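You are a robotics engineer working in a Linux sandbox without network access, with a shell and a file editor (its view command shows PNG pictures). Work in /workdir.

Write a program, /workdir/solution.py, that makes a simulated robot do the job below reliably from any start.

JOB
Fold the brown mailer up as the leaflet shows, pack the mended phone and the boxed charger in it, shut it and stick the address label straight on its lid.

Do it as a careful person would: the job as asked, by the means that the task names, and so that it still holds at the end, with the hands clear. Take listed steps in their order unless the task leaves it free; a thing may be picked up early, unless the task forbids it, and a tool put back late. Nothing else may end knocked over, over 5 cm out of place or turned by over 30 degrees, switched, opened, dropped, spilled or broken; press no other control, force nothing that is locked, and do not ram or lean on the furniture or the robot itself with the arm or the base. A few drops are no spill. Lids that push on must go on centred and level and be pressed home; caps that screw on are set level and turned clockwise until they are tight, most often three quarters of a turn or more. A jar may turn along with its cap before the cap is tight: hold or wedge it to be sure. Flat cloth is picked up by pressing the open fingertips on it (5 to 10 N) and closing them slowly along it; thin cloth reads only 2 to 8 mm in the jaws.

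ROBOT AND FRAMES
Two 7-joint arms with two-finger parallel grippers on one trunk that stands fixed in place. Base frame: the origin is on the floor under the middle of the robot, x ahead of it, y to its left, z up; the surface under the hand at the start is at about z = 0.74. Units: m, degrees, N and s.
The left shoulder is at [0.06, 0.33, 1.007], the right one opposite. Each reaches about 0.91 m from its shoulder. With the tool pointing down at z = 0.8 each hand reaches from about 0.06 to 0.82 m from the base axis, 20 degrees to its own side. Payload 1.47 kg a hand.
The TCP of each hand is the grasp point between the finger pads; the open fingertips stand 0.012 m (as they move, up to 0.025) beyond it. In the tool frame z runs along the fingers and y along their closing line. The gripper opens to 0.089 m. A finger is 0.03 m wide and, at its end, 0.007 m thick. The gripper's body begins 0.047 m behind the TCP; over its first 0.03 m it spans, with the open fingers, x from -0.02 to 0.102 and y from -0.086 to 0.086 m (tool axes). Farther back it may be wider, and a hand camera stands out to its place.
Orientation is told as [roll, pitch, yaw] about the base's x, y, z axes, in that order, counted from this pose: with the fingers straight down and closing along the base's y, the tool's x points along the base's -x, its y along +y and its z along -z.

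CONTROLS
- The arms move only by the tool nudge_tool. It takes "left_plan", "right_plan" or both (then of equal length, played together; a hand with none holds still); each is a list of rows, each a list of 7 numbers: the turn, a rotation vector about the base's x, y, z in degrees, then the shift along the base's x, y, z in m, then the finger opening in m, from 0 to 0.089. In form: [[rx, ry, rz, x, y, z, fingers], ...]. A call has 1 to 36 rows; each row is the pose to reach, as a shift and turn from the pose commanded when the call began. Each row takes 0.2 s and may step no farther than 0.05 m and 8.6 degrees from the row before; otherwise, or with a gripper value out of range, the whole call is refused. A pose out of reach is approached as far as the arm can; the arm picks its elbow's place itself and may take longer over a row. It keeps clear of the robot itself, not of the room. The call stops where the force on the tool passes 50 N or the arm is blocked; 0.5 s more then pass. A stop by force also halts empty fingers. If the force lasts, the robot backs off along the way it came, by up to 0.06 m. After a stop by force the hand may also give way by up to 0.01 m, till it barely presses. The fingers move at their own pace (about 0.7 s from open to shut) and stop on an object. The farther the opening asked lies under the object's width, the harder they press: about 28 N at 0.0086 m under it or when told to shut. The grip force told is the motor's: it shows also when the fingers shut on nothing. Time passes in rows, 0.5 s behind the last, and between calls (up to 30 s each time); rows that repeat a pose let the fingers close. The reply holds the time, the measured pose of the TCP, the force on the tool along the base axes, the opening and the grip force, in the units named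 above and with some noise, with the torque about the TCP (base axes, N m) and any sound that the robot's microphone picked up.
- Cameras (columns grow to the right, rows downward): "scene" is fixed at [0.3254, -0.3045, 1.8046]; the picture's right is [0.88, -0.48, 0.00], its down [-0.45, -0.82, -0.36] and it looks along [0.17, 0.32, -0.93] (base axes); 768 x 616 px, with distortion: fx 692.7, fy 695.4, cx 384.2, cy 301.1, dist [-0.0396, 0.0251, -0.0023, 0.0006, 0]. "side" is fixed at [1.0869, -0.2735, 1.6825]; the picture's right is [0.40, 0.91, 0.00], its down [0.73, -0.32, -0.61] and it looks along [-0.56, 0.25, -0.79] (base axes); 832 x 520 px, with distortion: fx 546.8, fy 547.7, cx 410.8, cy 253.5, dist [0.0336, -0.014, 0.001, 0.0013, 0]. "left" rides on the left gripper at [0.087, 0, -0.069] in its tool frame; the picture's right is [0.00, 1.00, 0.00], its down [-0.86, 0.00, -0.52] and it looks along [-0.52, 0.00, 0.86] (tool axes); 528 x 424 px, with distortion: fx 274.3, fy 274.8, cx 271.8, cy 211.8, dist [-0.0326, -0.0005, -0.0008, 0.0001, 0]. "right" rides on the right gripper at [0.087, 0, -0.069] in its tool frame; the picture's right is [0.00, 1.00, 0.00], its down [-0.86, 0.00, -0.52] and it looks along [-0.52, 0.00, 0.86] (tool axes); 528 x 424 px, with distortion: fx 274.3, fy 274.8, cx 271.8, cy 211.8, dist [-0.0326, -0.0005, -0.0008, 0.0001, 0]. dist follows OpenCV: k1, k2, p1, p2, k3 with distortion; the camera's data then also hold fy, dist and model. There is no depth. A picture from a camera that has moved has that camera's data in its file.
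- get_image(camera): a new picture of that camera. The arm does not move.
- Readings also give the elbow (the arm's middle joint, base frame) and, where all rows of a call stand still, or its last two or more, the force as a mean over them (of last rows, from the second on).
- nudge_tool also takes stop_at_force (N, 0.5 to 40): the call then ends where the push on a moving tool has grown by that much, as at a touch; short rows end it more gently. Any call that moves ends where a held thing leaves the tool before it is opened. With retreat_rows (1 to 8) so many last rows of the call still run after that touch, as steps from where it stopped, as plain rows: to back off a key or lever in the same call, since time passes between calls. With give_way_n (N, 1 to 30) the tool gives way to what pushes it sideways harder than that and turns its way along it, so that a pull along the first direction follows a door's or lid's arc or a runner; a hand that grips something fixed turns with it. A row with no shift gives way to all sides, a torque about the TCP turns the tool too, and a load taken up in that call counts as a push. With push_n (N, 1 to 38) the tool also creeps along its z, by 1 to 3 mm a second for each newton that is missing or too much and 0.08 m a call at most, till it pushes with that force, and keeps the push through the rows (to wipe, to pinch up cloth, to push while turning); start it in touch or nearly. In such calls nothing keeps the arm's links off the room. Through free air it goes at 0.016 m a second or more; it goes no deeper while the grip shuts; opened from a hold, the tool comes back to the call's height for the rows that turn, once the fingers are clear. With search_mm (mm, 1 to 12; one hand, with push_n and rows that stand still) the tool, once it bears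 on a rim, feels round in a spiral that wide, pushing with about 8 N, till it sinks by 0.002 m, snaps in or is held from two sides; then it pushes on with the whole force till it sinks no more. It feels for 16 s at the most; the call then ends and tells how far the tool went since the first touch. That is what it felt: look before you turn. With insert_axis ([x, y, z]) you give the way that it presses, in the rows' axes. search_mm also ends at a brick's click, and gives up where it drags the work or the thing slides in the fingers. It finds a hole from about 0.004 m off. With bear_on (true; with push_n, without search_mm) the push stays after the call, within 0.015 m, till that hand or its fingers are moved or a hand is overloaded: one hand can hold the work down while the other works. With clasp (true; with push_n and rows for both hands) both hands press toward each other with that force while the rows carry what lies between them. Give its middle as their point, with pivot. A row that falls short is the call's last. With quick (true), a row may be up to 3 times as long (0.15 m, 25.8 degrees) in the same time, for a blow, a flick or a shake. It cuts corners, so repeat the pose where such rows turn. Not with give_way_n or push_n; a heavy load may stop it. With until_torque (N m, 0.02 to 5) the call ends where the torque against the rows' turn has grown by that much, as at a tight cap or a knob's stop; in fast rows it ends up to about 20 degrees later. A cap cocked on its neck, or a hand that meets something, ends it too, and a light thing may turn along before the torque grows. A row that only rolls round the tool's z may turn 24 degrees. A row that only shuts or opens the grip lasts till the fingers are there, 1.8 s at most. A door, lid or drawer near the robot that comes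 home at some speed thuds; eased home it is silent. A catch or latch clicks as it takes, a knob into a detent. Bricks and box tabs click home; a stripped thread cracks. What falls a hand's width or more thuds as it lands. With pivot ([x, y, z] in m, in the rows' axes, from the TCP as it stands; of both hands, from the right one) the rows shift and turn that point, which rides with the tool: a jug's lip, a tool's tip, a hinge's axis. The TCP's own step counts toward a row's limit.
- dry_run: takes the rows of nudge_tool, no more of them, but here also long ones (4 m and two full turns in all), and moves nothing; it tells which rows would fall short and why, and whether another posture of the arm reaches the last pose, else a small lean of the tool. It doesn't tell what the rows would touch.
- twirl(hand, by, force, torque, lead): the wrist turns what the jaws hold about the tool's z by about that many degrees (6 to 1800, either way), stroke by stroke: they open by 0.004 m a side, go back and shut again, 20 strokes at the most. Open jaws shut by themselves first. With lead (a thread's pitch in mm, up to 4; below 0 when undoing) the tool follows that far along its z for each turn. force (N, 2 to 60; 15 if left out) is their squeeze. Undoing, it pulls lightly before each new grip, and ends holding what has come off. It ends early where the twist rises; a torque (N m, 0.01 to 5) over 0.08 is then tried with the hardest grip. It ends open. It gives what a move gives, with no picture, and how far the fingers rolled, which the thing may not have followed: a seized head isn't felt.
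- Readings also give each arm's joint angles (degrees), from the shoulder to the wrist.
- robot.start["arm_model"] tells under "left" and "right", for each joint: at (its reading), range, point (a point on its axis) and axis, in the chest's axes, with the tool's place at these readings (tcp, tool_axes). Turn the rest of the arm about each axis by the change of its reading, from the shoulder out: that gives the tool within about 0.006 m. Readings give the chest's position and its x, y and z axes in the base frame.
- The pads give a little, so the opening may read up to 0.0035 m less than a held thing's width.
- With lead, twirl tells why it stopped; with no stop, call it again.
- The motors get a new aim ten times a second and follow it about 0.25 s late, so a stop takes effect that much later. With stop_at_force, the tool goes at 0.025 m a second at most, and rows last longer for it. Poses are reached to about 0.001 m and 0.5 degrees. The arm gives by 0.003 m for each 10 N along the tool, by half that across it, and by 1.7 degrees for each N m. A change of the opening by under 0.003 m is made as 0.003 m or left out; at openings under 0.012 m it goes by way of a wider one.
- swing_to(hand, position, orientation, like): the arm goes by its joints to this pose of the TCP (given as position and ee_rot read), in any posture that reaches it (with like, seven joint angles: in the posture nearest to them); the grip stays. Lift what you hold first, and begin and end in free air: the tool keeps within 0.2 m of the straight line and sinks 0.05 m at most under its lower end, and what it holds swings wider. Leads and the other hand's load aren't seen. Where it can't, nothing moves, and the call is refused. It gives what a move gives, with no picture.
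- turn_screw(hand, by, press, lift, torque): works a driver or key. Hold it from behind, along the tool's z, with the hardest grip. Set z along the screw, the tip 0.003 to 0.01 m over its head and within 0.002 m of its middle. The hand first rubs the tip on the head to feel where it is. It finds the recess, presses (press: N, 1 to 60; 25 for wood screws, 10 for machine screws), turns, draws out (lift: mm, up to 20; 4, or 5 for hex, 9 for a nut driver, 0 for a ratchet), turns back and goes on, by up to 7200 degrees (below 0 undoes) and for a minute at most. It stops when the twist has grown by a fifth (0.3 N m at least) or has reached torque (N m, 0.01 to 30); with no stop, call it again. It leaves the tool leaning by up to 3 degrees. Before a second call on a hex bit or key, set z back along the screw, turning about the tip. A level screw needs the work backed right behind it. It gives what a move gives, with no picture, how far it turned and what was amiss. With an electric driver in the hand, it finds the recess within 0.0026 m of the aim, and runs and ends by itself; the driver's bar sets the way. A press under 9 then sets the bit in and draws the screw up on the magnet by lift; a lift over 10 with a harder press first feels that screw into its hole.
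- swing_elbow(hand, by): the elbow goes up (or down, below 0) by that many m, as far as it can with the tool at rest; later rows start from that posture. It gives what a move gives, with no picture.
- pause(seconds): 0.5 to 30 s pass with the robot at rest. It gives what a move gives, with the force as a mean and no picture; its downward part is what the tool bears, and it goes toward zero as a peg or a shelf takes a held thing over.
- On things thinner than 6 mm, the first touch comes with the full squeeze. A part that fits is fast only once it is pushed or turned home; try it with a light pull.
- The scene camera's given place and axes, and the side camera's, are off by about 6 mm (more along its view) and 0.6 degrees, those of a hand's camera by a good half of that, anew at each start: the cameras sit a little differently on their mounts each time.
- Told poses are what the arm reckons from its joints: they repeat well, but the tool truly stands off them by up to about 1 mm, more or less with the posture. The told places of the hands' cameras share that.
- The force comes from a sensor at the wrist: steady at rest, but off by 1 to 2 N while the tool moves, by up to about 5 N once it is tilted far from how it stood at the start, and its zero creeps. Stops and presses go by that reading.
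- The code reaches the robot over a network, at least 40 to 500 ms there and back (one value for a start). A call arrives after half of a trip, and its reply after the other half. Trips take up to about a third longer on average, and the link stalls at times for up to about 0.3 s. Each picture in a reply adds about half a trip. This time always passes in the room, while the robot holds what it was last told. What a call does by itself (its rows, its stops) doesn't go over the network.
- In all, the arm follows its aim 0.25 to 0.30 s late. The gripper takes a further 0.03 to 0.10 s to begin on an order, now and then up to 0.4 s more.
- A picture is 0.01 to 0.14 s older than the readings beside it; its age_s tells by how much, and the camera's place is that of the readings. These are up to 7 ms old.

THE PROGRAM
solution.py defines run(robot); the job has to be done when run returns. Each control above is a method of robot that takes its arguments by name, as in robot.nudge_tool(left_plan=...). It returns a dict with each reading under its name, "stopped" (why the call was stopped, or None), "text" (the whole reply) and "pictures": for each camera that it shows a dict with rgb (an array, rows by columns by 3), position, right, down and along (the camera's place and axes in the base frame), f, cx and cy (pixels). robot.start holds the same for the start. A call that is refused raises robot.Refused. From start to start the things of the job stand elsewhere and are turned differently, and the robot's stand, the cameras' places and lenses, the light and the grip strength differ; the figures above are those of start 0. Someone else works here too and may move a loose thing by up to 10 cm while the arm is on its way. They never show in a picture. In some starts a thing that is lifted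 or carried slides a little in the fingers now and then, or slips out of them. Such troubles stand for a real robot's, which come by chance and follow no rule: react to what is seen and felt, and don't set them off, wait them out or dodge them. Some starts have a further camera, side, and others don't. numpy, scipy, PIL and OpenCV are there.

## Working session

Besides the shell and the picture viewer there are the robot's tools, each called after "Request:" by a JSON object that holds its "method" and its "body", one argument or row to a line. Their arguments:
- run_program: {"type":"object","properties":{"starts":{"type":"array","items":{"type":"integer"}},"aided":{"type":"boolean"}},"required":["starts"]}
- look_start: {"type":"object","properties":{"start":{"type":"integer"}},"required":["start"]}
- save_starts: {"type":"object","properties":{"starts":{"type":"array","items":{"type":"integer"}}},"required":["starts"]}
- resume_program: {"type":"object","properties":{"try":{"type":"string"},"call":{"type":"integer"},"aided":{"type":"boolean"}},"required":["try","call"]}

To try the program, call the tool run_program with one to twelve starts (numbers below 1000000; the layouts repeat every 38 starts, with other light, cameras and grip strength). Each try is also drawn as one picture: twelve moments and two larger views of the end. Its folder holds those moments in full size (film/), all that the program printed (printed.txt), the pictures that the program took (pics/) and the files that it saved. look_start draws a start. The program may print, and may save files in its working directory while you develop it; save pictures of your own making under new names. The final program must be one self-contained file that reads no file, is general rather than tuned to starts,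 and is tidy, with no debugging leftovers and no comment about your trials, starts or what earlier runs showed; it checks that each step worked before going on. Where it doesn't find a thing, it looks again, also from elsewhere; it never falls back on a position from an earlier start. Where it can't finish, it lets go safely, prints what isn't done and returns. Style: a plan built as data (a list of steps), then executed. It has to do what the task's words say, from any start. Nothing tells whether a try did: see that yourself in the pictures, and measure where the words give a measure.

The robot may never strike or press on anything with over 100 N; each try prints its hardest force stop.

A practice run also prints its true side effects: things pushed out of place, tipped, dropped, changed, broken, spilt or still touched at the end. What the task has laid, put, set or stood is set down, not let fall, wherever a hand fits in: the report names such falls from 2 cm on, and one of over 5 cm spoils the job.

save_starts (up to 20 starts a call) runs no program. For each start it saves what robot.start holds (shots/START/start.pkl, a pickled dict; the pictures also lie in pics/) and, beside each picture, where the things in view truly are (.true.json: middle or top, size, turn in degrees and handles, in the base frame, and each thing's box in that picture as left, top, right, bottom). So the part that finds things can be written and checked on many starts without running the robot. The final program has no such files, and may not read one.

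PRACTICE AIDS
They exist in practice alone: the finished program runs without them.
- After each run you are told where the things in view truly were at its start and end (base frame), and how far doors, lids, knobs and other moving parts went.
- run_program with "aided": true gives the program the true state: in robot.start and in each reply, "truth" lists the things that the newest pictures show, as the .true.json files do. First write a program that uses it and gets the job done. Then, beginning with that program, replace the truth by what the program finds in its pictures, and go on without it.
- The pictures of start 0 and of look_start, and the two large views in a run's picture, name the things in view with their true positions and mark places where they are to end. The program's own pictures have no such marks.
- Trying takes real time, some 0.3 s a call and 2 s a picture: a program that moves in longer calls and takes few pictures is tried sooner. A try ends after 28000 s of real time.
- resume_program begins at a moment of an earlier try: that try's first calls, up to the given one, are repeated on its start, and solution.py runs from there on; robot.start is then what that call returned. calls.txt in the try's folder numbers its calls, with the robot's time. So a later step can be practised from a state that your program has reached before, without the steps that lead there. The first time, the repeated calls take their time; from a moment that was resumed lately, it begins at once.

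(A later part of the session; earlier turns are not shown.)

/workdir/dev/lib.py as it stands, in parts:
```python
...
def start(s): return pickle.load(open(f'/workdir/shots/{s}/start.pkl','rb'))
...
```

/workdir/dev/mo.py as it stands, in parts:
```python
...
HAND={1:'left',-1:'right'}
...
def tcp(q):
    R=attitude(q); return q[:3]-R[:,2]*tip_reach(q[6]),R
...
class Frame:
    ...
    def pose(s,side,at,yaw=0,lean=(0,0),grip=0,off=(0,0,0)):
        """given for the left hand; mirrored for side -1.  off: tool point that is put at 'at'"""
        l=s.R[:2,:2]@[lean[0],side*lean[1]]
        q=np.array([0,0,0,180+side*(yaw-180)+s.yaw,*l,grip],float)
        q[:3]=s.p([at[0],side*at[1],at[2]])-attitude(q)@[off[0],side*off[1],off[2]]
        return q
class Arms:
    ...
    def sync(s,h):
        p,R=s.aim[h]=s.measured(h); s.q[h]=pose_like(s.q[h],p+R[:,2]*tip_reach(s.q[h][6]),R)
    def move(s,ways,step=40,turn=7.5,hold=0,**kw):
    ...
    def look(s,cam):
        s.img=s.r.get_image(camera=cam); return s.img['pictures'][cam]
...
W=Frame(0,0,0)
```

View /workdir/dev/leaf.png

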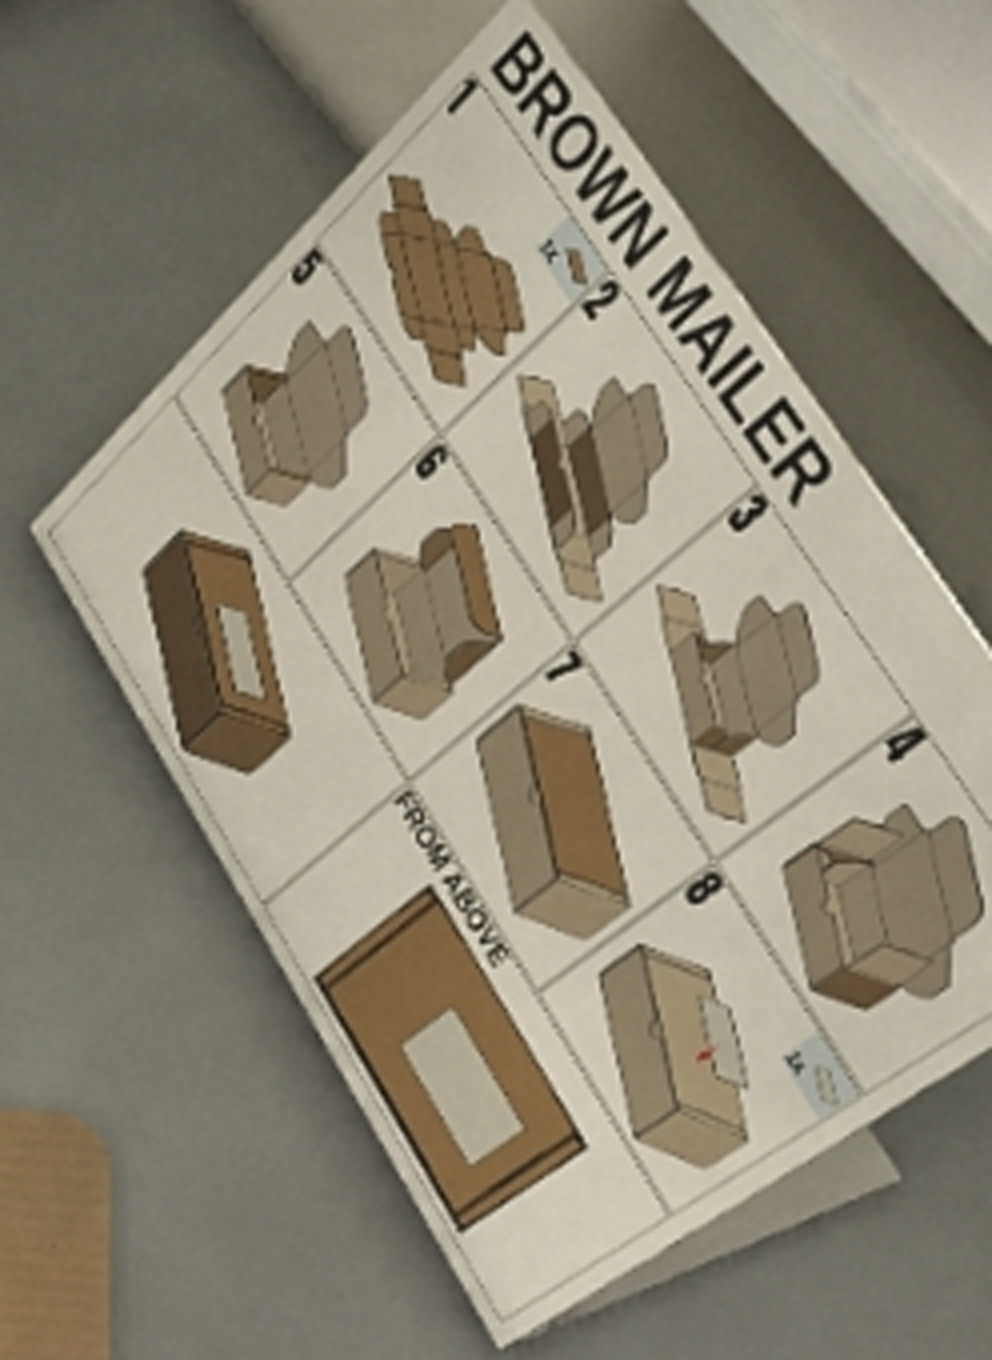

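```bash
cd /workdir; cat runs/039_start5/printed.txt | cut -c1-200 | head -70; cat runs/040_start5/printed.txt | cut -c1-200 | head -30
```

```text
## start [0.503, 0.004, 0.741] -94.0 0 F=70 B=84 lid=-12 lbe=-36 rbe=-36
 | l -93 164 170 F0.7 0.1 0.4 o0.0 | r 21 -48 4 F-1.4 -1.2 21.4 o0.0
## clear [0.501, 0.003, 0.741] -94.0 0 F=70 lid=-12
pinched | l -91 165 170 F0.3 0.0 0.1 o0.0 | r -50 -52 26 F-0.8 -2.3 5.0 o2.8
## front pinched [0.502, 0.002, 0.741] -93.0 0 F=90 B=83 lid=-12 rbe=-36
   J [  20   22  -18  137   79   64 -146] [-15  29  53 124 -36  42 155]
ear | l -30 66 22 F1.8 0.4 -0.5 o0.0 | r -51 -51 26 F-1.1 -2.4 10.5 o2.8
## ear [0.503, 0.002, 0.741] -94.0 0 F=90 B=83 lfe=162 lbe=-36
## free [0.503, 0.002, 0.741] -94.0 0 F=90 B=83 lfe=84 lbe=-36
ear | l -30 66 21 F1.3 0.3 -0.1 o0.0 | r -51 -51 26 F-0.8 -2.2 10.5 o2.8
## ear [0.503, 0.002, 0.741] -94.0 0 F=90 B=83 lfe=161 lbe=-36
## free [0.503, 0.002, 0.741] -94.0 0 F=90 B=83 lfe=88 lbe=-36
ear | l 33 66 21 F-0.6 1.3 -1.2 o0.0 | r -51 -51 26 F-0.2 -2.2 10.2 o3.2
## ear [0.504, 0.002, 0.742] -94.0 0 F=90 B=80 lid=-12 lfe=88 lbe=152
## free [0.503, 0.002, 0.741] -94.0 0 F=90 B=80 lfe=69 lbe=79
ear | l 33 66 21 F-0.8 0.6 -0.8 o0.0 | r -51 -50 26 F-0.2 -1.8 10.0 o3.2
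## ear [0.503, 0.002, 0.742] -94.0 1 F=90 B=76 lid=-12 lfe=88 lbe=152
## free [0.503, 0.002, 0.741] -94.0 0 F=90 B=79 lfe=69 lbe=83
## clear [0.504, 0.003, 0.741] -93.0 0 F=71 lid=-12 lfe=69 lbe=83
pinched | l -50 52 26 F0.1 0.7 4.2 o3.2 | r -95 -190 195 F-0.2 -0.1 0.0 o0.0
## front pinched [0.507, 0.003, 0.741] -93.0 0 F=89 B=79 lid=-13 lfe=69 lbe=83
   J [ 16  20  18 126 -11  34 130] [   1   19    6  143   85   52 -147]
ear | l -52 51 12 F-0.6 1.5 8.9 o3.2 | r -31 -66 22 F0.8 -1.4 -0.3 o0.0
## ear [0.507, 0.004, 0.741] -93.0 0 F=89 B=79 lfe=69 rfe=158 lbe=83 rbe=-35
## free [0.507, 0.004, 0.741] -93.0 0 F=89 B=79 lfe=69 rfe=82 lbe=83 rbe=-35
ear | l -52 51 9 F-0.4 0.8 8.5 o3.2 | r -31 -66 21 F1.3 -1.2 -0.5 o0.0
## ear [0.506, 0.004, 0.741] -93.0 0 F=89 B=79 lfe=69 rfe=158 lbe=83 rbe=-35
## free [0.506, 0.004, 0.741] -93.0 0 F=89 B=79 lfe=69 rfe=86 lbe=83 rbe=-35
ear | l -51 51 8 F0.7 0.0 7.3 o3.2 | r 32 -65 21 F-1.3 0.1 -1.1 o0.0
## ear [0.507, 0.004, 0.742] -92.0 0 F=89 B=79 lfe=70 rfe=86 lbe=83 rbe=153 rw=2
## free [0.507, 0.004, 0.741] -93.0 0 F=89 B=79 lfe=70 rfe=75 lbe=83 rbe=79
ear | l -52 51 8 F0.4 0.1 7.2 o2.8 | r 32 -65 22 F-0.6 -0.3 0.4 o0.0
## ear [0.507, 0.004, 0.741] -93.0 0 F=89 B=70 lfe=70 rfe=78 lbe=83 rbe=148
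## free [0.507, 0.004, 0.741] -93.0 0 F=89 lfe=70 rfe=76 lbe=83 rbe=82
## end [0.506, 0.004, 0.741] -93.0 0 F=89 B=70 lfe=70 rfe=76 lbe=83 rbe=82
## start [0.506, 0.004, 0.741] -93.0 0 F=89 B=70 lfe=70 rfe=76 lbe=83 rbe=82
 | l -52 50 8 F0.3 0.5 7.1 o2.8 | r -17 -179 58 F0.2 -0.5 0.1 o0.0
push | l -52 51 8 F0.2 0.4 6.8 o3.2 | r 92 -122 115 F1.8 -1.2 4.1 o0.0
## push 90 [0.506, 0.004, 0.741] -93.0 0 F=89 B=89 lid=-21 tuck=-3 lfe=70 rfe=76 lbe=83 rbe=82 rw=11
## free [0.506, 0.004, 0.741] -93.0 0 F=89 B=79 lid=-17 tuck=-2 lfe=70 rfe=76 lbe=83 rbe=82 rw=4
push | l -52 51 8 F0.1 0.5 6.7 o2.8 | r 80 -123 115 F1.6 -2.6 4.7 o0.0
## push 78 [0.506, 0.004, 0.741] -93.0 0 F=89 B=93 lid=-21 tuck=-4 lfe=70 rfe=76 lbe=83 rbe=82 rw=15
## free [0.507, 0.005, 0.741] -92.0 0 F=89 B=79 lid=-17 tuck=-2 lfe=70 rfe=76 lbe=83 rbe=82 rw=4
push | l -52 51 7 F0.0 0.6 6.7 o3.2 | r 71 -123 114 F1.2 -1.8 3.5 o0.0
## push 70 [0.506, 0.005, 0.741] -92.0 0 F=89 B=93 lid=-17 tuck=-2 lfe=70 rfe=76 lbe=83 rbe=82 rw=22
## free [0.507, 0.005, 0.741] -92.0 0 F=89 B=78 lid=-16 lfe=70 rfe=76 lbe=83 rbe=82 rw=7
push | l -52 51 8 F0.2 0.8 6.6 o3.2 | r 61 -124 113 F0.8 -2.7 3.2 o0.0
## push 60 [0.507, 0.005, 0.741] -92.0 0 F=89 B=93 lid=-12 tuck=-2 lfe=70 rfe=76 lbe=83 rbe=82 rw=26
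## free [0.507, 0.005, 0.741] -92.0 0 F=89 B=77 lid=-14 lfe=70 rfe=76 lbe=83 rbe=82 rw=10
push | l -52 51 7 F-0.5 1.5 7.0 o3.2 | r 51 -123 112 F1.4 -3.7 2.3 o0.0
## push 50 [0.506, 0.005, 0.741] -93.0 0 F=89 B=93 lid=-8 tuck=-2 lfe=70 rfe=76 lbe=83 rbe=82 rw=30
## free [0.506, 0.006, 0.741] -92.0 0 F=89 B=76 lid=-13 lfe=70 rfe=76 lbe=83 rbe=82 rw=12
```

```bash
cd /workdir; cat runs/031_start5/printed.txt | cut -c1-220 | head -60; sed -n '/^def run/,$p' runs/031_start5/solution.py | tail -40
```

```text
## start [0.517, 0.005, 0.741] -92.0 0 lfe=89 rfe=90 lbe=90 rbe=90 lo=90 lt=66 li=110 ro=5 lw=25
 | l 6 89 40 F4.5 1.8 11.8 o12.3 | r 2 -90 5 F-0.5 -2.8 13.5 o2.8
   J [ 31  20  -5 122  10  33  18] [  48   24  -18  126    6   23 -152]
[526.28247583  94.30289184 780.04534903 180.63749635  -3.1721683
   5.95921029   0.        ] [ 5.15694598e+02 -8.46463075e+01  7.45416813e+02  3.58708134e+02
 -9.29987552e+00  1.10577381e-01  0.00000000e+00]
leant | l -5 93 33 F2.4 5.7 6.6 o20.6 | r 0 -90 5 F-3.1 -3.9 14.5 o2.8
## leant [0.514, 0.005, 0.743] -91.0 1 lfe=90 rfe=90 lbe=90 rbe=90 lo=90 lt=60 li=116 ro=4 lw=20 rw=14
   J [ 49  17 -21 135 -20  13  48] [  48   24  -18  126    6   23 -153]
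pinch | l -5 89 35 F2.4 1.3 7.6 o9.5 | r 0 -90 5 F-2.7 -4.0 14.4 o2.8
## pinch [0.515, 0.005, 0.743] -91.0 1 lfe=90 rfe=90 lbe=90 rbe=90 lo=90 lt=61 li=119 ro=4 lw=19 rw=14
down | l -5 89 33 F2.0 1.7 9.7 o9.5 | r 0 -90 5 F-2.6 -3.5 14.1 o2.8
## down [0.515, 0.005, 0.743] -91.0 1 lfe=90 rfe=90 lbe=90 rbe=90 lo=90 lt=61 li=119 ro=4 lw=18 rw=14
down | l -4 90 32 F1.4 3.5 12.3 o9.5 | r 0 -90 5 F-2.3 -3.1 14.0 o2.8
## down [0.515, 0.005, 0.742] -92.0 0 lfe=90 rfe=90 lbe=90 rbe=90 lo=90 lt=61 li=119 ro=4 lw=18 rw=14
down | l -3 89 31 F0.0 4.9 17.3 o9.5 | r 0 -90 5 F-1.9 -2.8 13.8 o2.8
## down [0.515, 0.005, 0.741] -92.0 0 lfe=90 rfe=90 lbe=90 rbe=90 lo=90 lt=61 li=119 ro=4 lw=18 rw=14
down | l -3 89 31 F-3.7 7.2 27.4 o9.5 | r 0 -90 5 F-0.7 -2.3 12.9 o2.8
## down [0.515, 0.005, 0.741] -92.0 0 lfe=90 rfe=90 lbe=90 rbe=90 lo=90 lt=62 li=118 ro=4 lw=18 rw=14
open | l -3 92 27 F-2.5 9.5 20.4 o30.4 | r 0 -90 5 F-1.9 -3.1 14.1 o2.8
## open [0.516, 0.005, 0.741] -92.0 0 lfe=89 rfe=90 lbe=89 rbe=90 lo=89 lt=62 li=106 ro=4 lw=19 rw=9
    a.lift(-h,130)
    a.move({h:[G(1.5,90,13,0,10)]},step=3,hold=3); a.rep('half'); state(a,'half')
def side_wall(a,h):
    F=a.F; U=7; TH=8
    def C(v,z,lv=50,g=0): return F.pose(h,(U,v,z),180,(0,lv),g,off=(0,6.5+g/2,0))
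    def L(v,z,lv,g): return F.pose(h,(U,v,z),180,(0,lv),g,off=(0,-g/2,0))
    T=lambda q,t=TH:turned(q,F.p((0,-93.3*h,0)),F.R[:,0],h*t)
    q0=a.q[-h].copy()
    a.move({h:[at_z(a.q[h],200),F.pose(h,(-60,220,200),180),C(250,120),T(C(250,-14,56))]},hold=1)
    a.move({-h:[T(q0,t) for t in (3,6,TH)]},hold=2); a.rep('tilted'); state(a,'tilted',frame=False); a.joints()
    a.move({h:[T(C(v,z,56)) for v,z in [(200,-14)]+arc((159,4),40,np.arange(0,136,9),1,2)]},step=8,hold=1); a.rep('inner'); state(a,'inner',frame=False)
    a.move({h:[T(C(v,z,56)) for v,z in arc((159,4),40,(120,100,80),1,2)+[(195,35),(185,-12),(143,-12)]]},step=12,hold=1); a.rep('under'); state(a,'under',frame=False)
    a.move({h:[C(139,25)],-h:[q0]},step=3,turn=2,hold=1); a.rep('level'); state(a,'level',frame=False)
    a.move({h:[C(*p) for p in arc((93.3,1.5),52,np.arange(32,81,6),1,2)]},step=8,hold=1); a.rep('up'); state(a,'up',frame=False)
    a.move({-h:[EARS(F,-h,1.5,90,4,0,5)]},step=3,hold=2); bear(a,-h,15); a.rep('square'); state(a,'square',frame=False)
    a.move({h:[L(110,46,50,15),L(110,46,48,30),L(104,50,40,45),L(97,50,30,52)]},step=4,hold=1); a.rep('open'); state(a,'open',frame=False); a.joints()
    for way in ([L(96,44,22,52),L(96,38,15,46)],[L(96,36,11,36),L(96,36,8,26)],[L(95.5,37,5,18)]):
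        a.move({h:way},step=4,hold=1); a.rep('roll'); state(a,'roll',frame=False)
    a.joints()
    P=lambda z,g=0:F.pose(h,(U,90,z),180,(0,3),g)
    a.move({h:[P(40)]},hold=4); a.rep('pinch'); state(a,'pinched',frame=False)
    a.move({h:[P(30)]},step=3,hold=2); a.rep('home'); state(a,'home',frame=False)
    a.move({h:[P(36,30)]},hold=3); a.rep('open'); state(a,'open',frame=False)
def run(robot):
    a=Arms(robot); F=state(a,'start')
    a.move({1:[at_z(a.q[1],190),F.pose(1,(-90,170,230),10),F.pose(1,(-90,170,230),180),F.pose(1,(-60,100,200),270)],-1:[F.pose(-1,(-30,190,170),195,(0,30)),F.pose(-1,(-90,200,190),180),F.pose(-1,(-90,200,190),0),F.pose(-1,(-30,150,190),0)]})
    F=state(a,'clear')
    pinch_front(a,1); state(a,'front pinched')
    square(a,-1); side_wall(a,1)
def run(robot):
    a=Arms(robot); F=state(a,'start'); a.rep(); a.joints()
    q=a.q[1].copy(); q[6]=0; a.q[1][6]=0
    print(q, a.q[-1])
    # loosen, lean toward the robot, squeeze, push down
    P=lambda u,z,lu,g=0:F.pose(1,(u,90,z),180,(-lu,0),g)
    a.move({1:[P(10,42,0,20),P(5,42,12,20),P(0,40,22,20)]},step=5,turn=4,hold=2); a.rep('leant'); state(a,'leant',frame=False); a.joints()
    a.move({1:[P(0,40,22,0)]},hold=4); a.rep('pinch'); state(a,'pinch',frame=False)
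    for z in (37,34,30,25):
        a.move({1:[P(0,z,22,0)]},step=2,hold=3); a.rep('down'); state(a,'down',frame=False)
    a.move({1:[P(0,25,22,30)]},hold=4); a.rep('open'); state(a,'open',frame=False)
```

```bash
cd /workdir; python3 -c "
import json,glob
f=sorted(glob.glob('shots/5/pics/*scene*.true.json'))[0]
for t in (json.load(open(f)) if isinstance(json.load(open(f)),list) else json.load(open(f)).get('things',[])):
    if 'mailer' in t['name'] and ('right' not in t['name']): print({k:v for k,v in t.items() if k!='box'})
"; ls runs/031_start5 runs/031_start5/pics
```

```text
{'name': 'brown mailer', 'centre': [0.543, 0.072, 0.741], 'size': [0.186, 0.103, 0.003], 'yaw': -89.0, 'tilt': 0, 'foot_top_z': [0.74, 0.743]}
{'name': 'brown mailer inside', 'top': [0.547, 0.072, 0.743], 'size': [0.142, 0.076], 'yaw': -89.0}
{'name': 'brown mailer left front ear', 'centre': [0.461, 0.183, 0.741], 'handles': [[0.464, 0.2, 0.741]], 'moves': 'turns', 'axis': [1.0, 0.01, 0.0], 'pivot': [0.459, 0.16, 0.741], 'now': -0.0, 'shut_open': [90.0, 0.0]}
{'name': 'brown mailer front wall', 'centre': [0.461, 0.071, 0.741], 'moves': 'turns', 'axis': [-0.01, 1.0, 0.0], 'pivot': [0.491, 0.071, 0.741], 'now': 0.0, 'shut_open': [90.0, 0.0]}
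{'name': 'brown mailer left outer wall', 'centre': [0.541, 0.196, 0.741], 'moves': 'turns', 'axis': [1.0, 0.01, 0.0], 'pivot': [0.542, 0.165, 0.741], 'now': -0.0, 'shut_open': [90.0, 0.0]}
{'name': 'brown mailer left wall top', 'centre': [0.541, 0.229, 0.741], 'moves': 'turns', 'axis': [1.0, 0.01, 0.0], 'pivot': [0.541, 0.226, 0.741], 'now': -0.0, 'shut_open': [90.0, 0.0]}
{'name': 'brown mailer left inner wall', 'centre': [0.54, 0.262, 0.741], 'handles': [[0.54, 0.285, 0.741]], 'moves': 'turns', 'axis': [1.0, 0.01, 0.0], 'pivot': [0.541, 0.233, 0.741], 'now': -0.0, 'shut_open': [90.0, 0.0]}
{'name': 'brown mailer left back ear', 'centre': [0.622, 0.185, 0.741], 'handles': [[0.618, 0.202, 0.741]], 'moves': 'turns', 'axis': [1.0, 0.01, 0.0], 'pivot': [0.624, 0.162, 0.741], 'now': 0.0, 'shut_open': [90.0, 0.0]}
{'name': 'brown mailer back wall', 'centre': [0.625, 0.073, 0.741], 'moves': 'turns', 'axis': [0.01, -1.0, 0.0], 'pivot': [0.594, 0.072, 0.741], 'now': -0.0, 'shut_open': [90.0, 0.0]}
{'name': 'brown mailer left lid wing', 'centre': [0.704, 0.178, 0.741], 'handles': [[0.714, 0.2, 0.741]], 'moves': 'turns', 'axis': [1.0, 0.01, 0.0], 'pivot': [0.702, 0.155, 0.741], 'now': 0.0, 'shut_open': [90.0, 0.0]}
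runs/031_start5:
calls.txt
film
film.png
pics
printed.txt
solution.py

runs/031_start5/pics:
159_side.json
159_side.png
160_side.json
160_side.png
162_side.json
162_side.png
164_side.json
164_side.png
166_side.json
166_side.png
168_side.json
168_side.png
170_side.json
170_side.png
173_side.json
173_side.png
175_side.json
175_side.png
```

```bash
cd /workdir; cat dev/lay.py; cat dev/kin.py; cat dev/lib.py; cat dev/mont.py; ls dev/*.png
```

```text
import sys; sys.path.insert(0,'dev')
from lib import *
E=json.load(open('dev/edges.json')); E={int(k):0.28+0.05*round((v-0.28)/0.05) for k,v in E.items()}
for s in (9,18,20,28,30): E[s]=0.28
def rect(c,size,yaw):
    a=np.radians(yaw); R=np.array([[np.cos(a),-np.sin(a)],[np.sin(a),np.cos(a)]])
    return np.array(c[:2])+np.array([[1,1],[1,-1],[-1,-1],[-1,1]])*np.array(size[:2])/2@R.T
half=np.array([[-112.5,0],[-112.5,113],[-100,135],[-54,135],[-54,93],[-51.5,93],[-51.5,161],[-46,161],[-46,221],[46,221],[46,161],[51.5,161],[51.5,93],[54,93],[54,135],[100,135],[112,113],[112,84],[150,125],[180,136],[212,136],[212,77],[267,77],[267,0]])/1000
OUT=np.vstack([half,half[::-1]*[1,-1]])
def blank(x,y,yaw):
    a=np.radians(yaw); R=np.array([[np.cos(a),-np.sin(a)],[np.sin(a),np.cos(a)]]); return OUT@R.T+[x,y]
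if __name__=='__main__':
  ims=[]
  for s in range(38):
    T=truth(s); m=T['brown mailer']; im=np.full((260,400,3),255,np.uint8)
    px=lambda P:np.stack([200-P[:,1]/0.003,260-(P[:,0]-0.15)/0.003],1).astype(np.int32)
    cv2.polylines(im,[px(blank(*m['centre'][:2],m['yaw']+90))],True,(0,80,160),1)
    ys=[]
    for n,col in(('label feeder',(0,0,0)),('yellow job board',(0,180,200)),('address label',(0,0,255)),('mended phone',(160,160,0)),('boxed charger',(0,120,255))):
        if n in T:
            P=rect(T[n]['centre'],T[n]['size'],T[n]['yaw']); cv2.polylines(im,[px(P)],True,col,1)
            if n in('label feeder','yellow job board','address label'): ys.append((n[:6],np.round([P[:,0].min()-E[s],P[:,0].max()-E[s],P[:,1].min(),P[:,1].max()],2).tolist()))
    cv2.polylines(im,[px(np.array([[E[s],-1],[E[s],1]]))],False,(100,100,100),1)
    cv2.putText(im,str(s),(4,20),0,0.6,(255,0,0),2); cv2.rectangle(im,(0,0),(399,259),(200,200,200))
    print(s,round(E[s],2),m['centre'][1],ys)
    ims.append(im)
  ims+=[ims[0]*0]*2
  cv2.imwrite('dev/m.png',np.vstack([np.hstack(ims[i*5:i*5+5]) for i in range(8)]))
import sys; sys.path.insert(0,'/workdir/dev')
from lib import *
from scipy.spatial.transform import Rotation as Rot
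AM=start(5)['arm_model']
def fk(h,q):
    m=AM[h]; R=np.eye(3); t=np.zeros(3); ax=[];pt=[]
    for i in range(7):
        a=np.array(m['axis'][i]); a/=np.linalg.norm(a); p=np.array(m['point'][i])
        ax.append(R@a); pt.append(R@p+t)
        Ri=Rot.from_rotvec(a*np.radians(q[i]-m['at'][i])).as_matrix(); t=R@(p-Ri@p)+t; R=R@Ri
    o=np.array([0,0,1.007])
    return R@np.array(m['tcp'])+t+o,R@np.array(m['tool_axes']).T,np.array(ax),np.array(pt)+o
RANGE=np.array(AM['left']['range'])
def ik(h,p,R,q,it=60):
    q=np.array(q,float)
    for _ in range(it):
        pp,RR,ax,pt=fk(h,q); e=np.r_[p-pp,0.2*Rot.from_matrix(R@RR.T).as_rotvec()]
        if np.abs(e).max()<2e-4: break
        J=np.vstack([np.cross(ax,pp-pt).T,0.2*ax.T])
        w=np.clip((RANGE[:,1]-q)*(q-RANGE[:,0])/1500,0.02,1); Jw=J*w
        d=w*(Jw.T@np.linalg.solve(Jw@Jw.T+1e-4*np.eye(6),e)); d*=min(1,0.3/np.abs(d).max())
        q=np.clip(q+np.degrees(d),RANGE[:,0],RANGE[:,1])
    return q,np.linalg.norm(e)
def best(h,p,R,n=6):
    sg=1 if h=='left' else -1; out=[]
    az=np.degrees(np.arctan2(p[1]-0.33*sg,p[0]-0.06))*(-sg)
    for j7 in(0,-120,120):
        q,e=ik(h,p,R,[az,20,0,70,0,50,j7]); out.append((round(e,3),np.abs(q[[2,4,6]]).max(),q))
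    out.sort(key=lambda x:x[:2]); return out[0][2],out[0][0]
import json,glob,pickle,numpy as np,cv2
def truth(s):
    T={}
    for f in glob.glob(f'/workdir/shots/{s}/pics/*.true.json'):
        for t in json.load(open(f))['things']: T[t['name']]=t
    return T
def start(s): return pickle.load(open(f'/workdir/shots/{s}/start.pkl','rb'))
def loadpic(p):
    d=json.load(open(p.replace('.png','.json')))
    d={k:(np.array(v) if isinstance(v,list) else v) for k,v in d.items()}
    d['rgb']=cv2.imread(p)[:,:,::-1].copy(); return d
def project(pic,P):
    P=np.asarray(P,float); d=P-np.asarray(pic['position'])
    z=d@np.asarray(pic['along']); x=d@np.asarray(pic['right'])/z; y=d@np.asarray(pic['down'])/z
    k1,k2,p1,p2,k3=pic.get('dist',[0]*5); r2=x*x+y*y; g=1+k1*r2+k2*r2*r2+k3*r2**3
    xd=x*g+2*p1*x*y+p2*(r2+2*x*x); yd=y*g+p1*(r2+2*y*y)+2*p2*x*y
    return np.stack([pic['f']*xd+pic['cx'],pic.get('fy',pic['f'])*yd+pic['cy']],-1)
def ortho(pic,c,yaw,z,ur,vr,res):
    # image: up = +u (mailer x), left = +v
    u=np.arange(ur[1],ur[0],-res); v=np.arange(vr[1],vr[0],-res)
    U,V=np.meshgrid(u,v,indexing='ij'); cs,sn=np.cos(yaw),np.sin(yaw)
    P=np.stack([c[0]+U*cs-V*sn,c[1]+U*sn+V*cs,np.full_like(U,z)],-1)
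    px=project(pic,P).astype(np.float32)
    return cv2.remap(pic['rgb'],px[...,0],px[...,1],cv2.INTER_CUBIC)
import sys,cv2,glob,numpy as np
sys.path.insert(0,'/workdir/dev')
from lib import *
# usage: mont.py run idx... ; crops around the box
run=glob.glob('/workdir/runs/%s_*'%sys.argv[1])[0]; fs=sorted(glob.glob(run+'/pics/*.png')); ims=[]
for i in sys.argv[2:]:
    f=fs[int(i)]; p=loadpic(f); im=p['rgb'][:,:,::-1]
    if 'side' in f or 'scene' in f:
        c=project(p,[0.5,0,0.8]).astype(int); x,y=max(0,c[0]-150),max(0,c[1]-120); im=im[y:y+240,x:x+300]
    im=cv2.resize(im,(600,480),interpolation=cv2.INTER_CUBIC); cv2.putText(im,f.split('/')[-1],(5,20),0,0.6,(0,255,255),2); ims.append(im)
n=3 if len(ims)>4 or len(ims)==3 else 2
ims+=[ims[0]*0]*(-len(ims)%n)
cv2.imwrite('/workdir/dev/m.png',np.vstack([np.hstack(ims[i:i+n]) for i in range(0,len(ims),n)]))
dev/leaf.png
dev/m.png
```

```bash
cd /workdir; python3 dev/lay.py | sed 's/label //; s/yellow/Y/; s/addres/A/' | cut -c1-170
```

```text
0 0.33 0.043 [('', [0.17, 0.3, 0.26, 0.39]), ('A', [0.14, 0.2, 0.28, 0.38])]
1 0.38 -0.116 [('', [0.21, 0.37, 0.12, 0.28]), ('A', [0.19, 0.28, 0.12, 0.22])]
2 0.43 -0.024 [('', [0.16, 0.29, 0.22, 0.35]), ('A', [0.14, 0.19, 0.23, 0.33])]
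3 0.33 -0.091 [('Y', [0.13, 0.41, -0.57, -0.35]), ('A', [0.13, 0.22, 0.15, 0.25])]
4 0.43 0.095 [('', [0.23, 0.39, 0.35, 0.51]), ('A', [0.21, 0.3, 0.35, 0.45])]
5 0.43 0.072 [('A', [0.2, 0.29, 0.33, 0.43])]
6 0.38 -0.069 [('A', [0.16, 0.24, 0.21, 0.31])]
7 0.28 -0.085 [('Y', [0.17, 0.45, -0.5, -0.32]), ('A', [0.2, 0.25, 0.18, 0.27])]
8 0.43 -0.094 [('Y', [0.21, 0.45, -0.55, -0.28]), ('A', [0.21, 0.3, 0.18, 0.28])]
9 0.28 0.051 [('Y', [0.12, 0.33, -0.47, -0.19]), ('A', [0.12, 0.19, 0.35, 0.45])]
10 0.33 0.085 [('Y', [0.18, 0.29, -0.41, -0.15]), ('A', [0.13, 0.22, 0.3, 0.4])]
11 0.38 0.041 [('', [0.17, 0.33, 0.26, 0.43]), ('Y', [0.07, 0.35, -0.35, -0.19]), ('A', [0.16, 0.24, 0.26, 0.36])]
12 0.48 -0.029 [('A', [0.22, 0.3, 0.24, 0.34])]
13 0.38 0.048 [('Y', [0.2, 0.48, -0.43, -0.26]), ('A', [0.19, 0.26, 0.26, 0.36])]
14 0.38 0.024 [('', [0.2, 0.32, 0.21, 0.34]), ('A', [0.18, 0.22, 0.23, 0.32])]
15 0.43 0.141 [('A', [0.17, 0.23, 0.37, 0.47])]
16 0.33 0.082 [('', [0.1, 0.23, 0.32, 0.46]), ('A', [0.08, 0.14, 0.34, 0.43])]
17 0.48 0.068 [('A', [0.16, 0.22, 0.34, 0.44])]
18 0.28 0.164 [('', [0.24, 0.38, 0.35, 0.5]), ('A', [0.22, 0.29, 0.39, 0.49])]
19 0.38 0.056 [('A', [0.16, 0.22, 0.28, 0.38])]
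20 0.28 -0.06 [('', [0.11, 0.28, 0.18, 0.35]), ('Y', [0.12, 0.38, -0.42, -0.3]), ('A', [0.1, 0.19, 0.18, 0.28])]
21 0.28 0.02 [('', [0.17, 0.34, 0.23, 0.4]), ('A', [0.16, 0.25, 0.3, 0.4])]
22 0.28 -0.033 [('Y', [0.21, 0.48, -0.48, -0.27]), ('A', [0.19, 0.25, 0.22, 0.31])]
23 0.43 -0.036 [('', [0.11, 0.24, 0.22, 0.35]), ('A', [0.09, 0.15, 0.23, 0.32])]
24 0.38 0.057 [('A', [0.12, 0.19, 0.35, 0.45])]
25 0.28 0.089 [('Y', [0.05, 0.31, -0.46, -0.21]), ('A', [0.17, 0.25, 0.3, 0.4])]
26 0.33 -0.086 [('', [0.19, 0.36, 0.12, 0.28]), ('A', [0.18, 0.27, 0.12, 0.22])]
27 0.43 -0.08 [('Y', [0.09, 0.2, -0.57, -0.31]), ('A', [0.16, 0.25, 0.2, 0.3])]
28 0.28 0.103 [('A', [0.21, 0.26, 0.34, 0.43])]
29 0.38 0.073 [('', [0.13, 0.25, 0.31, 0.43]), ('A', [0.1, 0.16, 0.33, 0.42])]
30 0.28 -0.139 [('', [0.15, 0.28, 0.16, 0.29]), ('A', [0.13, 0.19, 0.19, 0.28])]
31 0.38 0.038 [('Y', [0.08, 0.36, -0.43, -0.22]), ('A', [0.16, 0.24, 0.26, 0.36])]
32 0.33 -0.069 [('A', [0.16, 0.25, 0.21, 0.31])]
33 0.43 0.009 [('', [0.1, 0.26, 0.26, 0.43]), ('A', [0.09, 0.17, 0.33, 0.43])]
34 0.33 -0.09 [('Y', [-0.05, 0.11, -0.57, -0.29]), ('A', [0.01, 0.09, 0.2, 0.29])]
35 0.33 -0.069 [('A', [0.21, 0.28, 0.25, 0.35])]
36 0.38 0.046 [('A', [0.22, 0.28, 0.31, 0.4])]
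37 0.38 -0.112 [('', [0.21, 0.33, 0.14, 0.26]), ('A', [0.19, 0.23, 0.15, 0.24])]
```

View /workdir/dev/m.png

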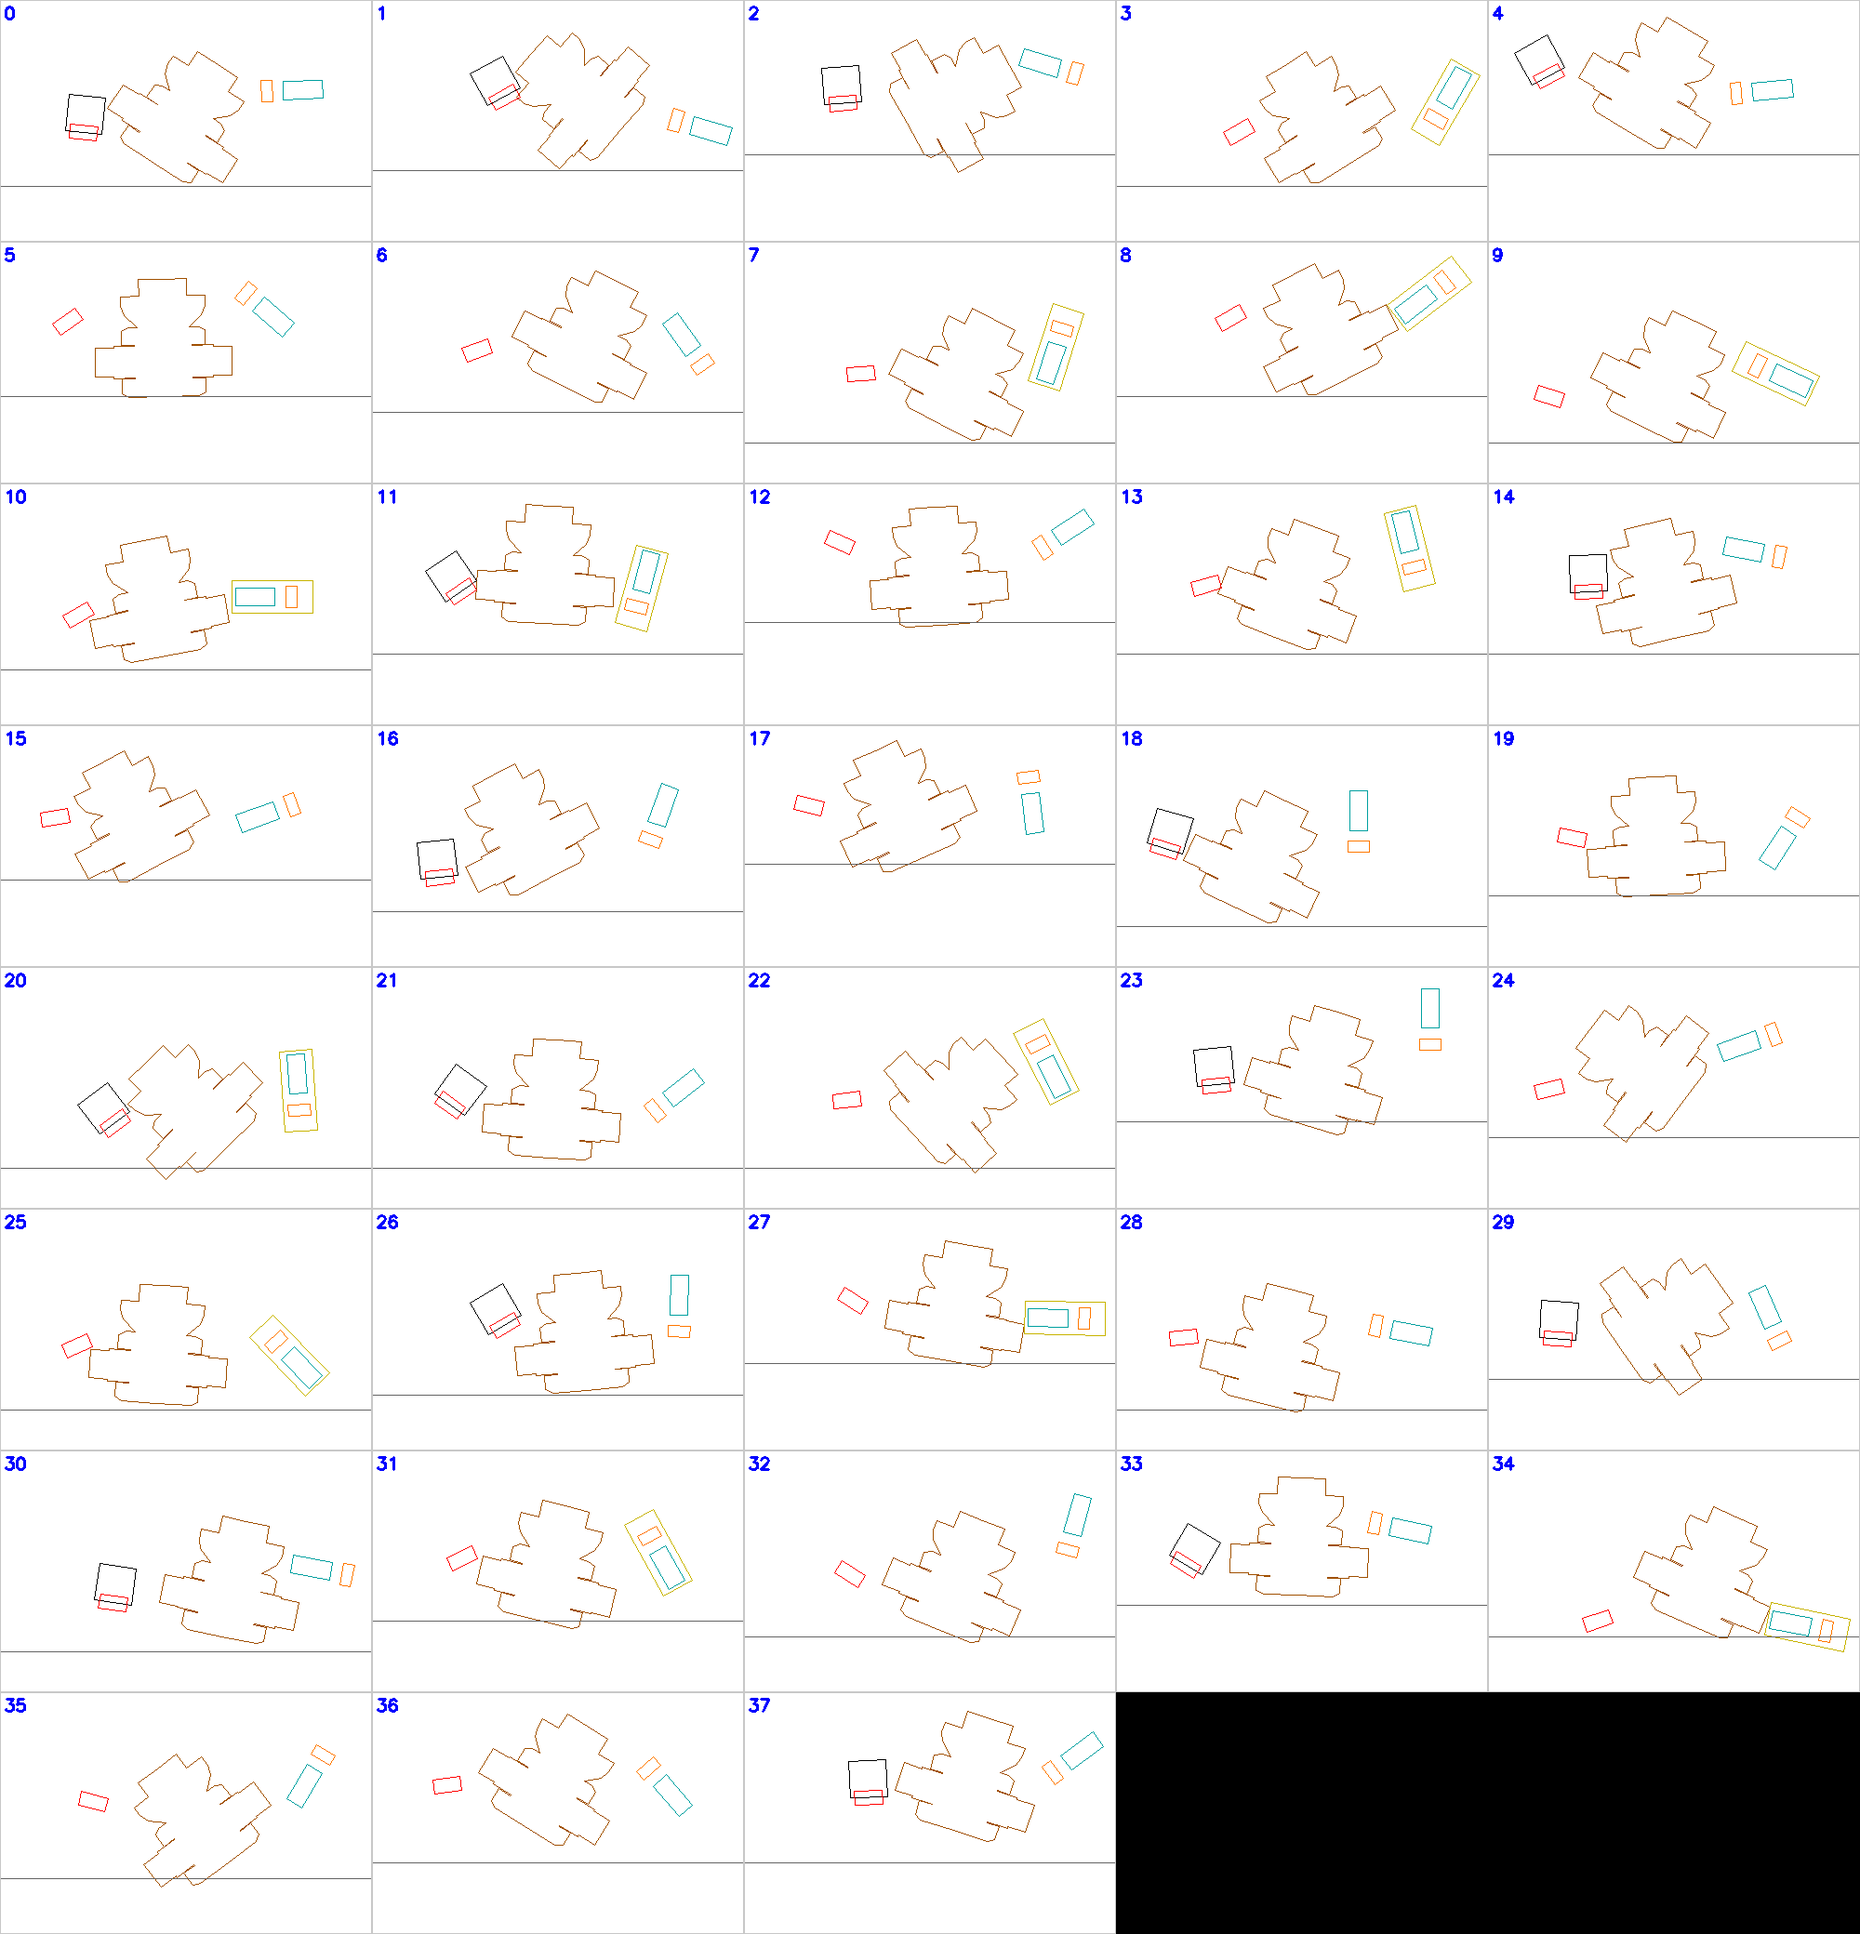

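```bash
cd /workdir; cat > dev/x.py <<'EOF'
def dry(a,h,way,tag):
    p0,R0=a.aim[h]; cur=a.q[h]; rows=[]; marks=[]
    for q in way:
        k=max(1,int(np.ceil(np.linalg.norm(q[3:6]-cur[3:6])/45)))
        rows+=[cur+(q-cur)*j/k for j in range(1,k+1)]; cur=q; marks.append(len(rows))
    plan=[[*np.degrees(Rot.from_matrix(tcp(r)[1]@R0.T).as_rotvec()).tolist(),*((tcp(r)[0]-p0)/1000).tolist(),float(r[6])/1000] for r in rows]
    try: t=a.r.dry_run(**{HAND[h]+'_plan':plan})['text']
    except Exception as e: t='REF '+str(e)
    print(tag,marks,t.replace('\n',' ')[:330])
def run(robot):
    a=Arms(robot); a.F=W
    a.move({1:[W.pose(1,(420,200,260),90)],-1:[W.pose(-1,(450,330,260),90)]},hold=1); a.sync(1)
    for yaw,lean in ((-90,(-45,0)),(0,(-45,0)),(-60,(-40,20)),(0,(-30,40)),(90,(-30,40)),(90,(-15,50)),(90,(0,55)),(180,(0,55))):
        for y in (0,60):
            dry(a,1,[W.pose(1,(400,y,150),yaw,lean)]+[W.pose(1,(x,y,-35),yaw,lean) for x in (320,280,250,230,210,190)],'%s %s y%d'%(yaw,lean,y))
    for yaw,lean in ((-90,(-45,0)),(0,(-45,0)),(180,(-45,0))):
        dry(a,1,[W.pose(1,(400,150,150),yaw,lean)]+[W.pose(1,(x,150,-15),yaw,lean) for x in (320,280,250,230,210,190)],'%s %s y150'%(yaw,lean))
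    dry(a,1,[W.pose(1,(400,200,150),180,(0,60))]+[W.pose(1,(x,230,50),180,(0,60)) for x in (350,310,280)],'roll')
    dry(a,1,[W.pose(1,(400,200,150),100,(0,55))]+[W.pose(1,(x,120,30),100,(0,55)) for x in (350,310,280,250,230)],'ear')
    a.look('scene'); a.look('side') if 'side' in robot.start['pictures'] else 0
EOF
cat dev/mo.py dev/s1.py dev/s2.py dev/x.py > solution.py
```

```text
(no output)
```

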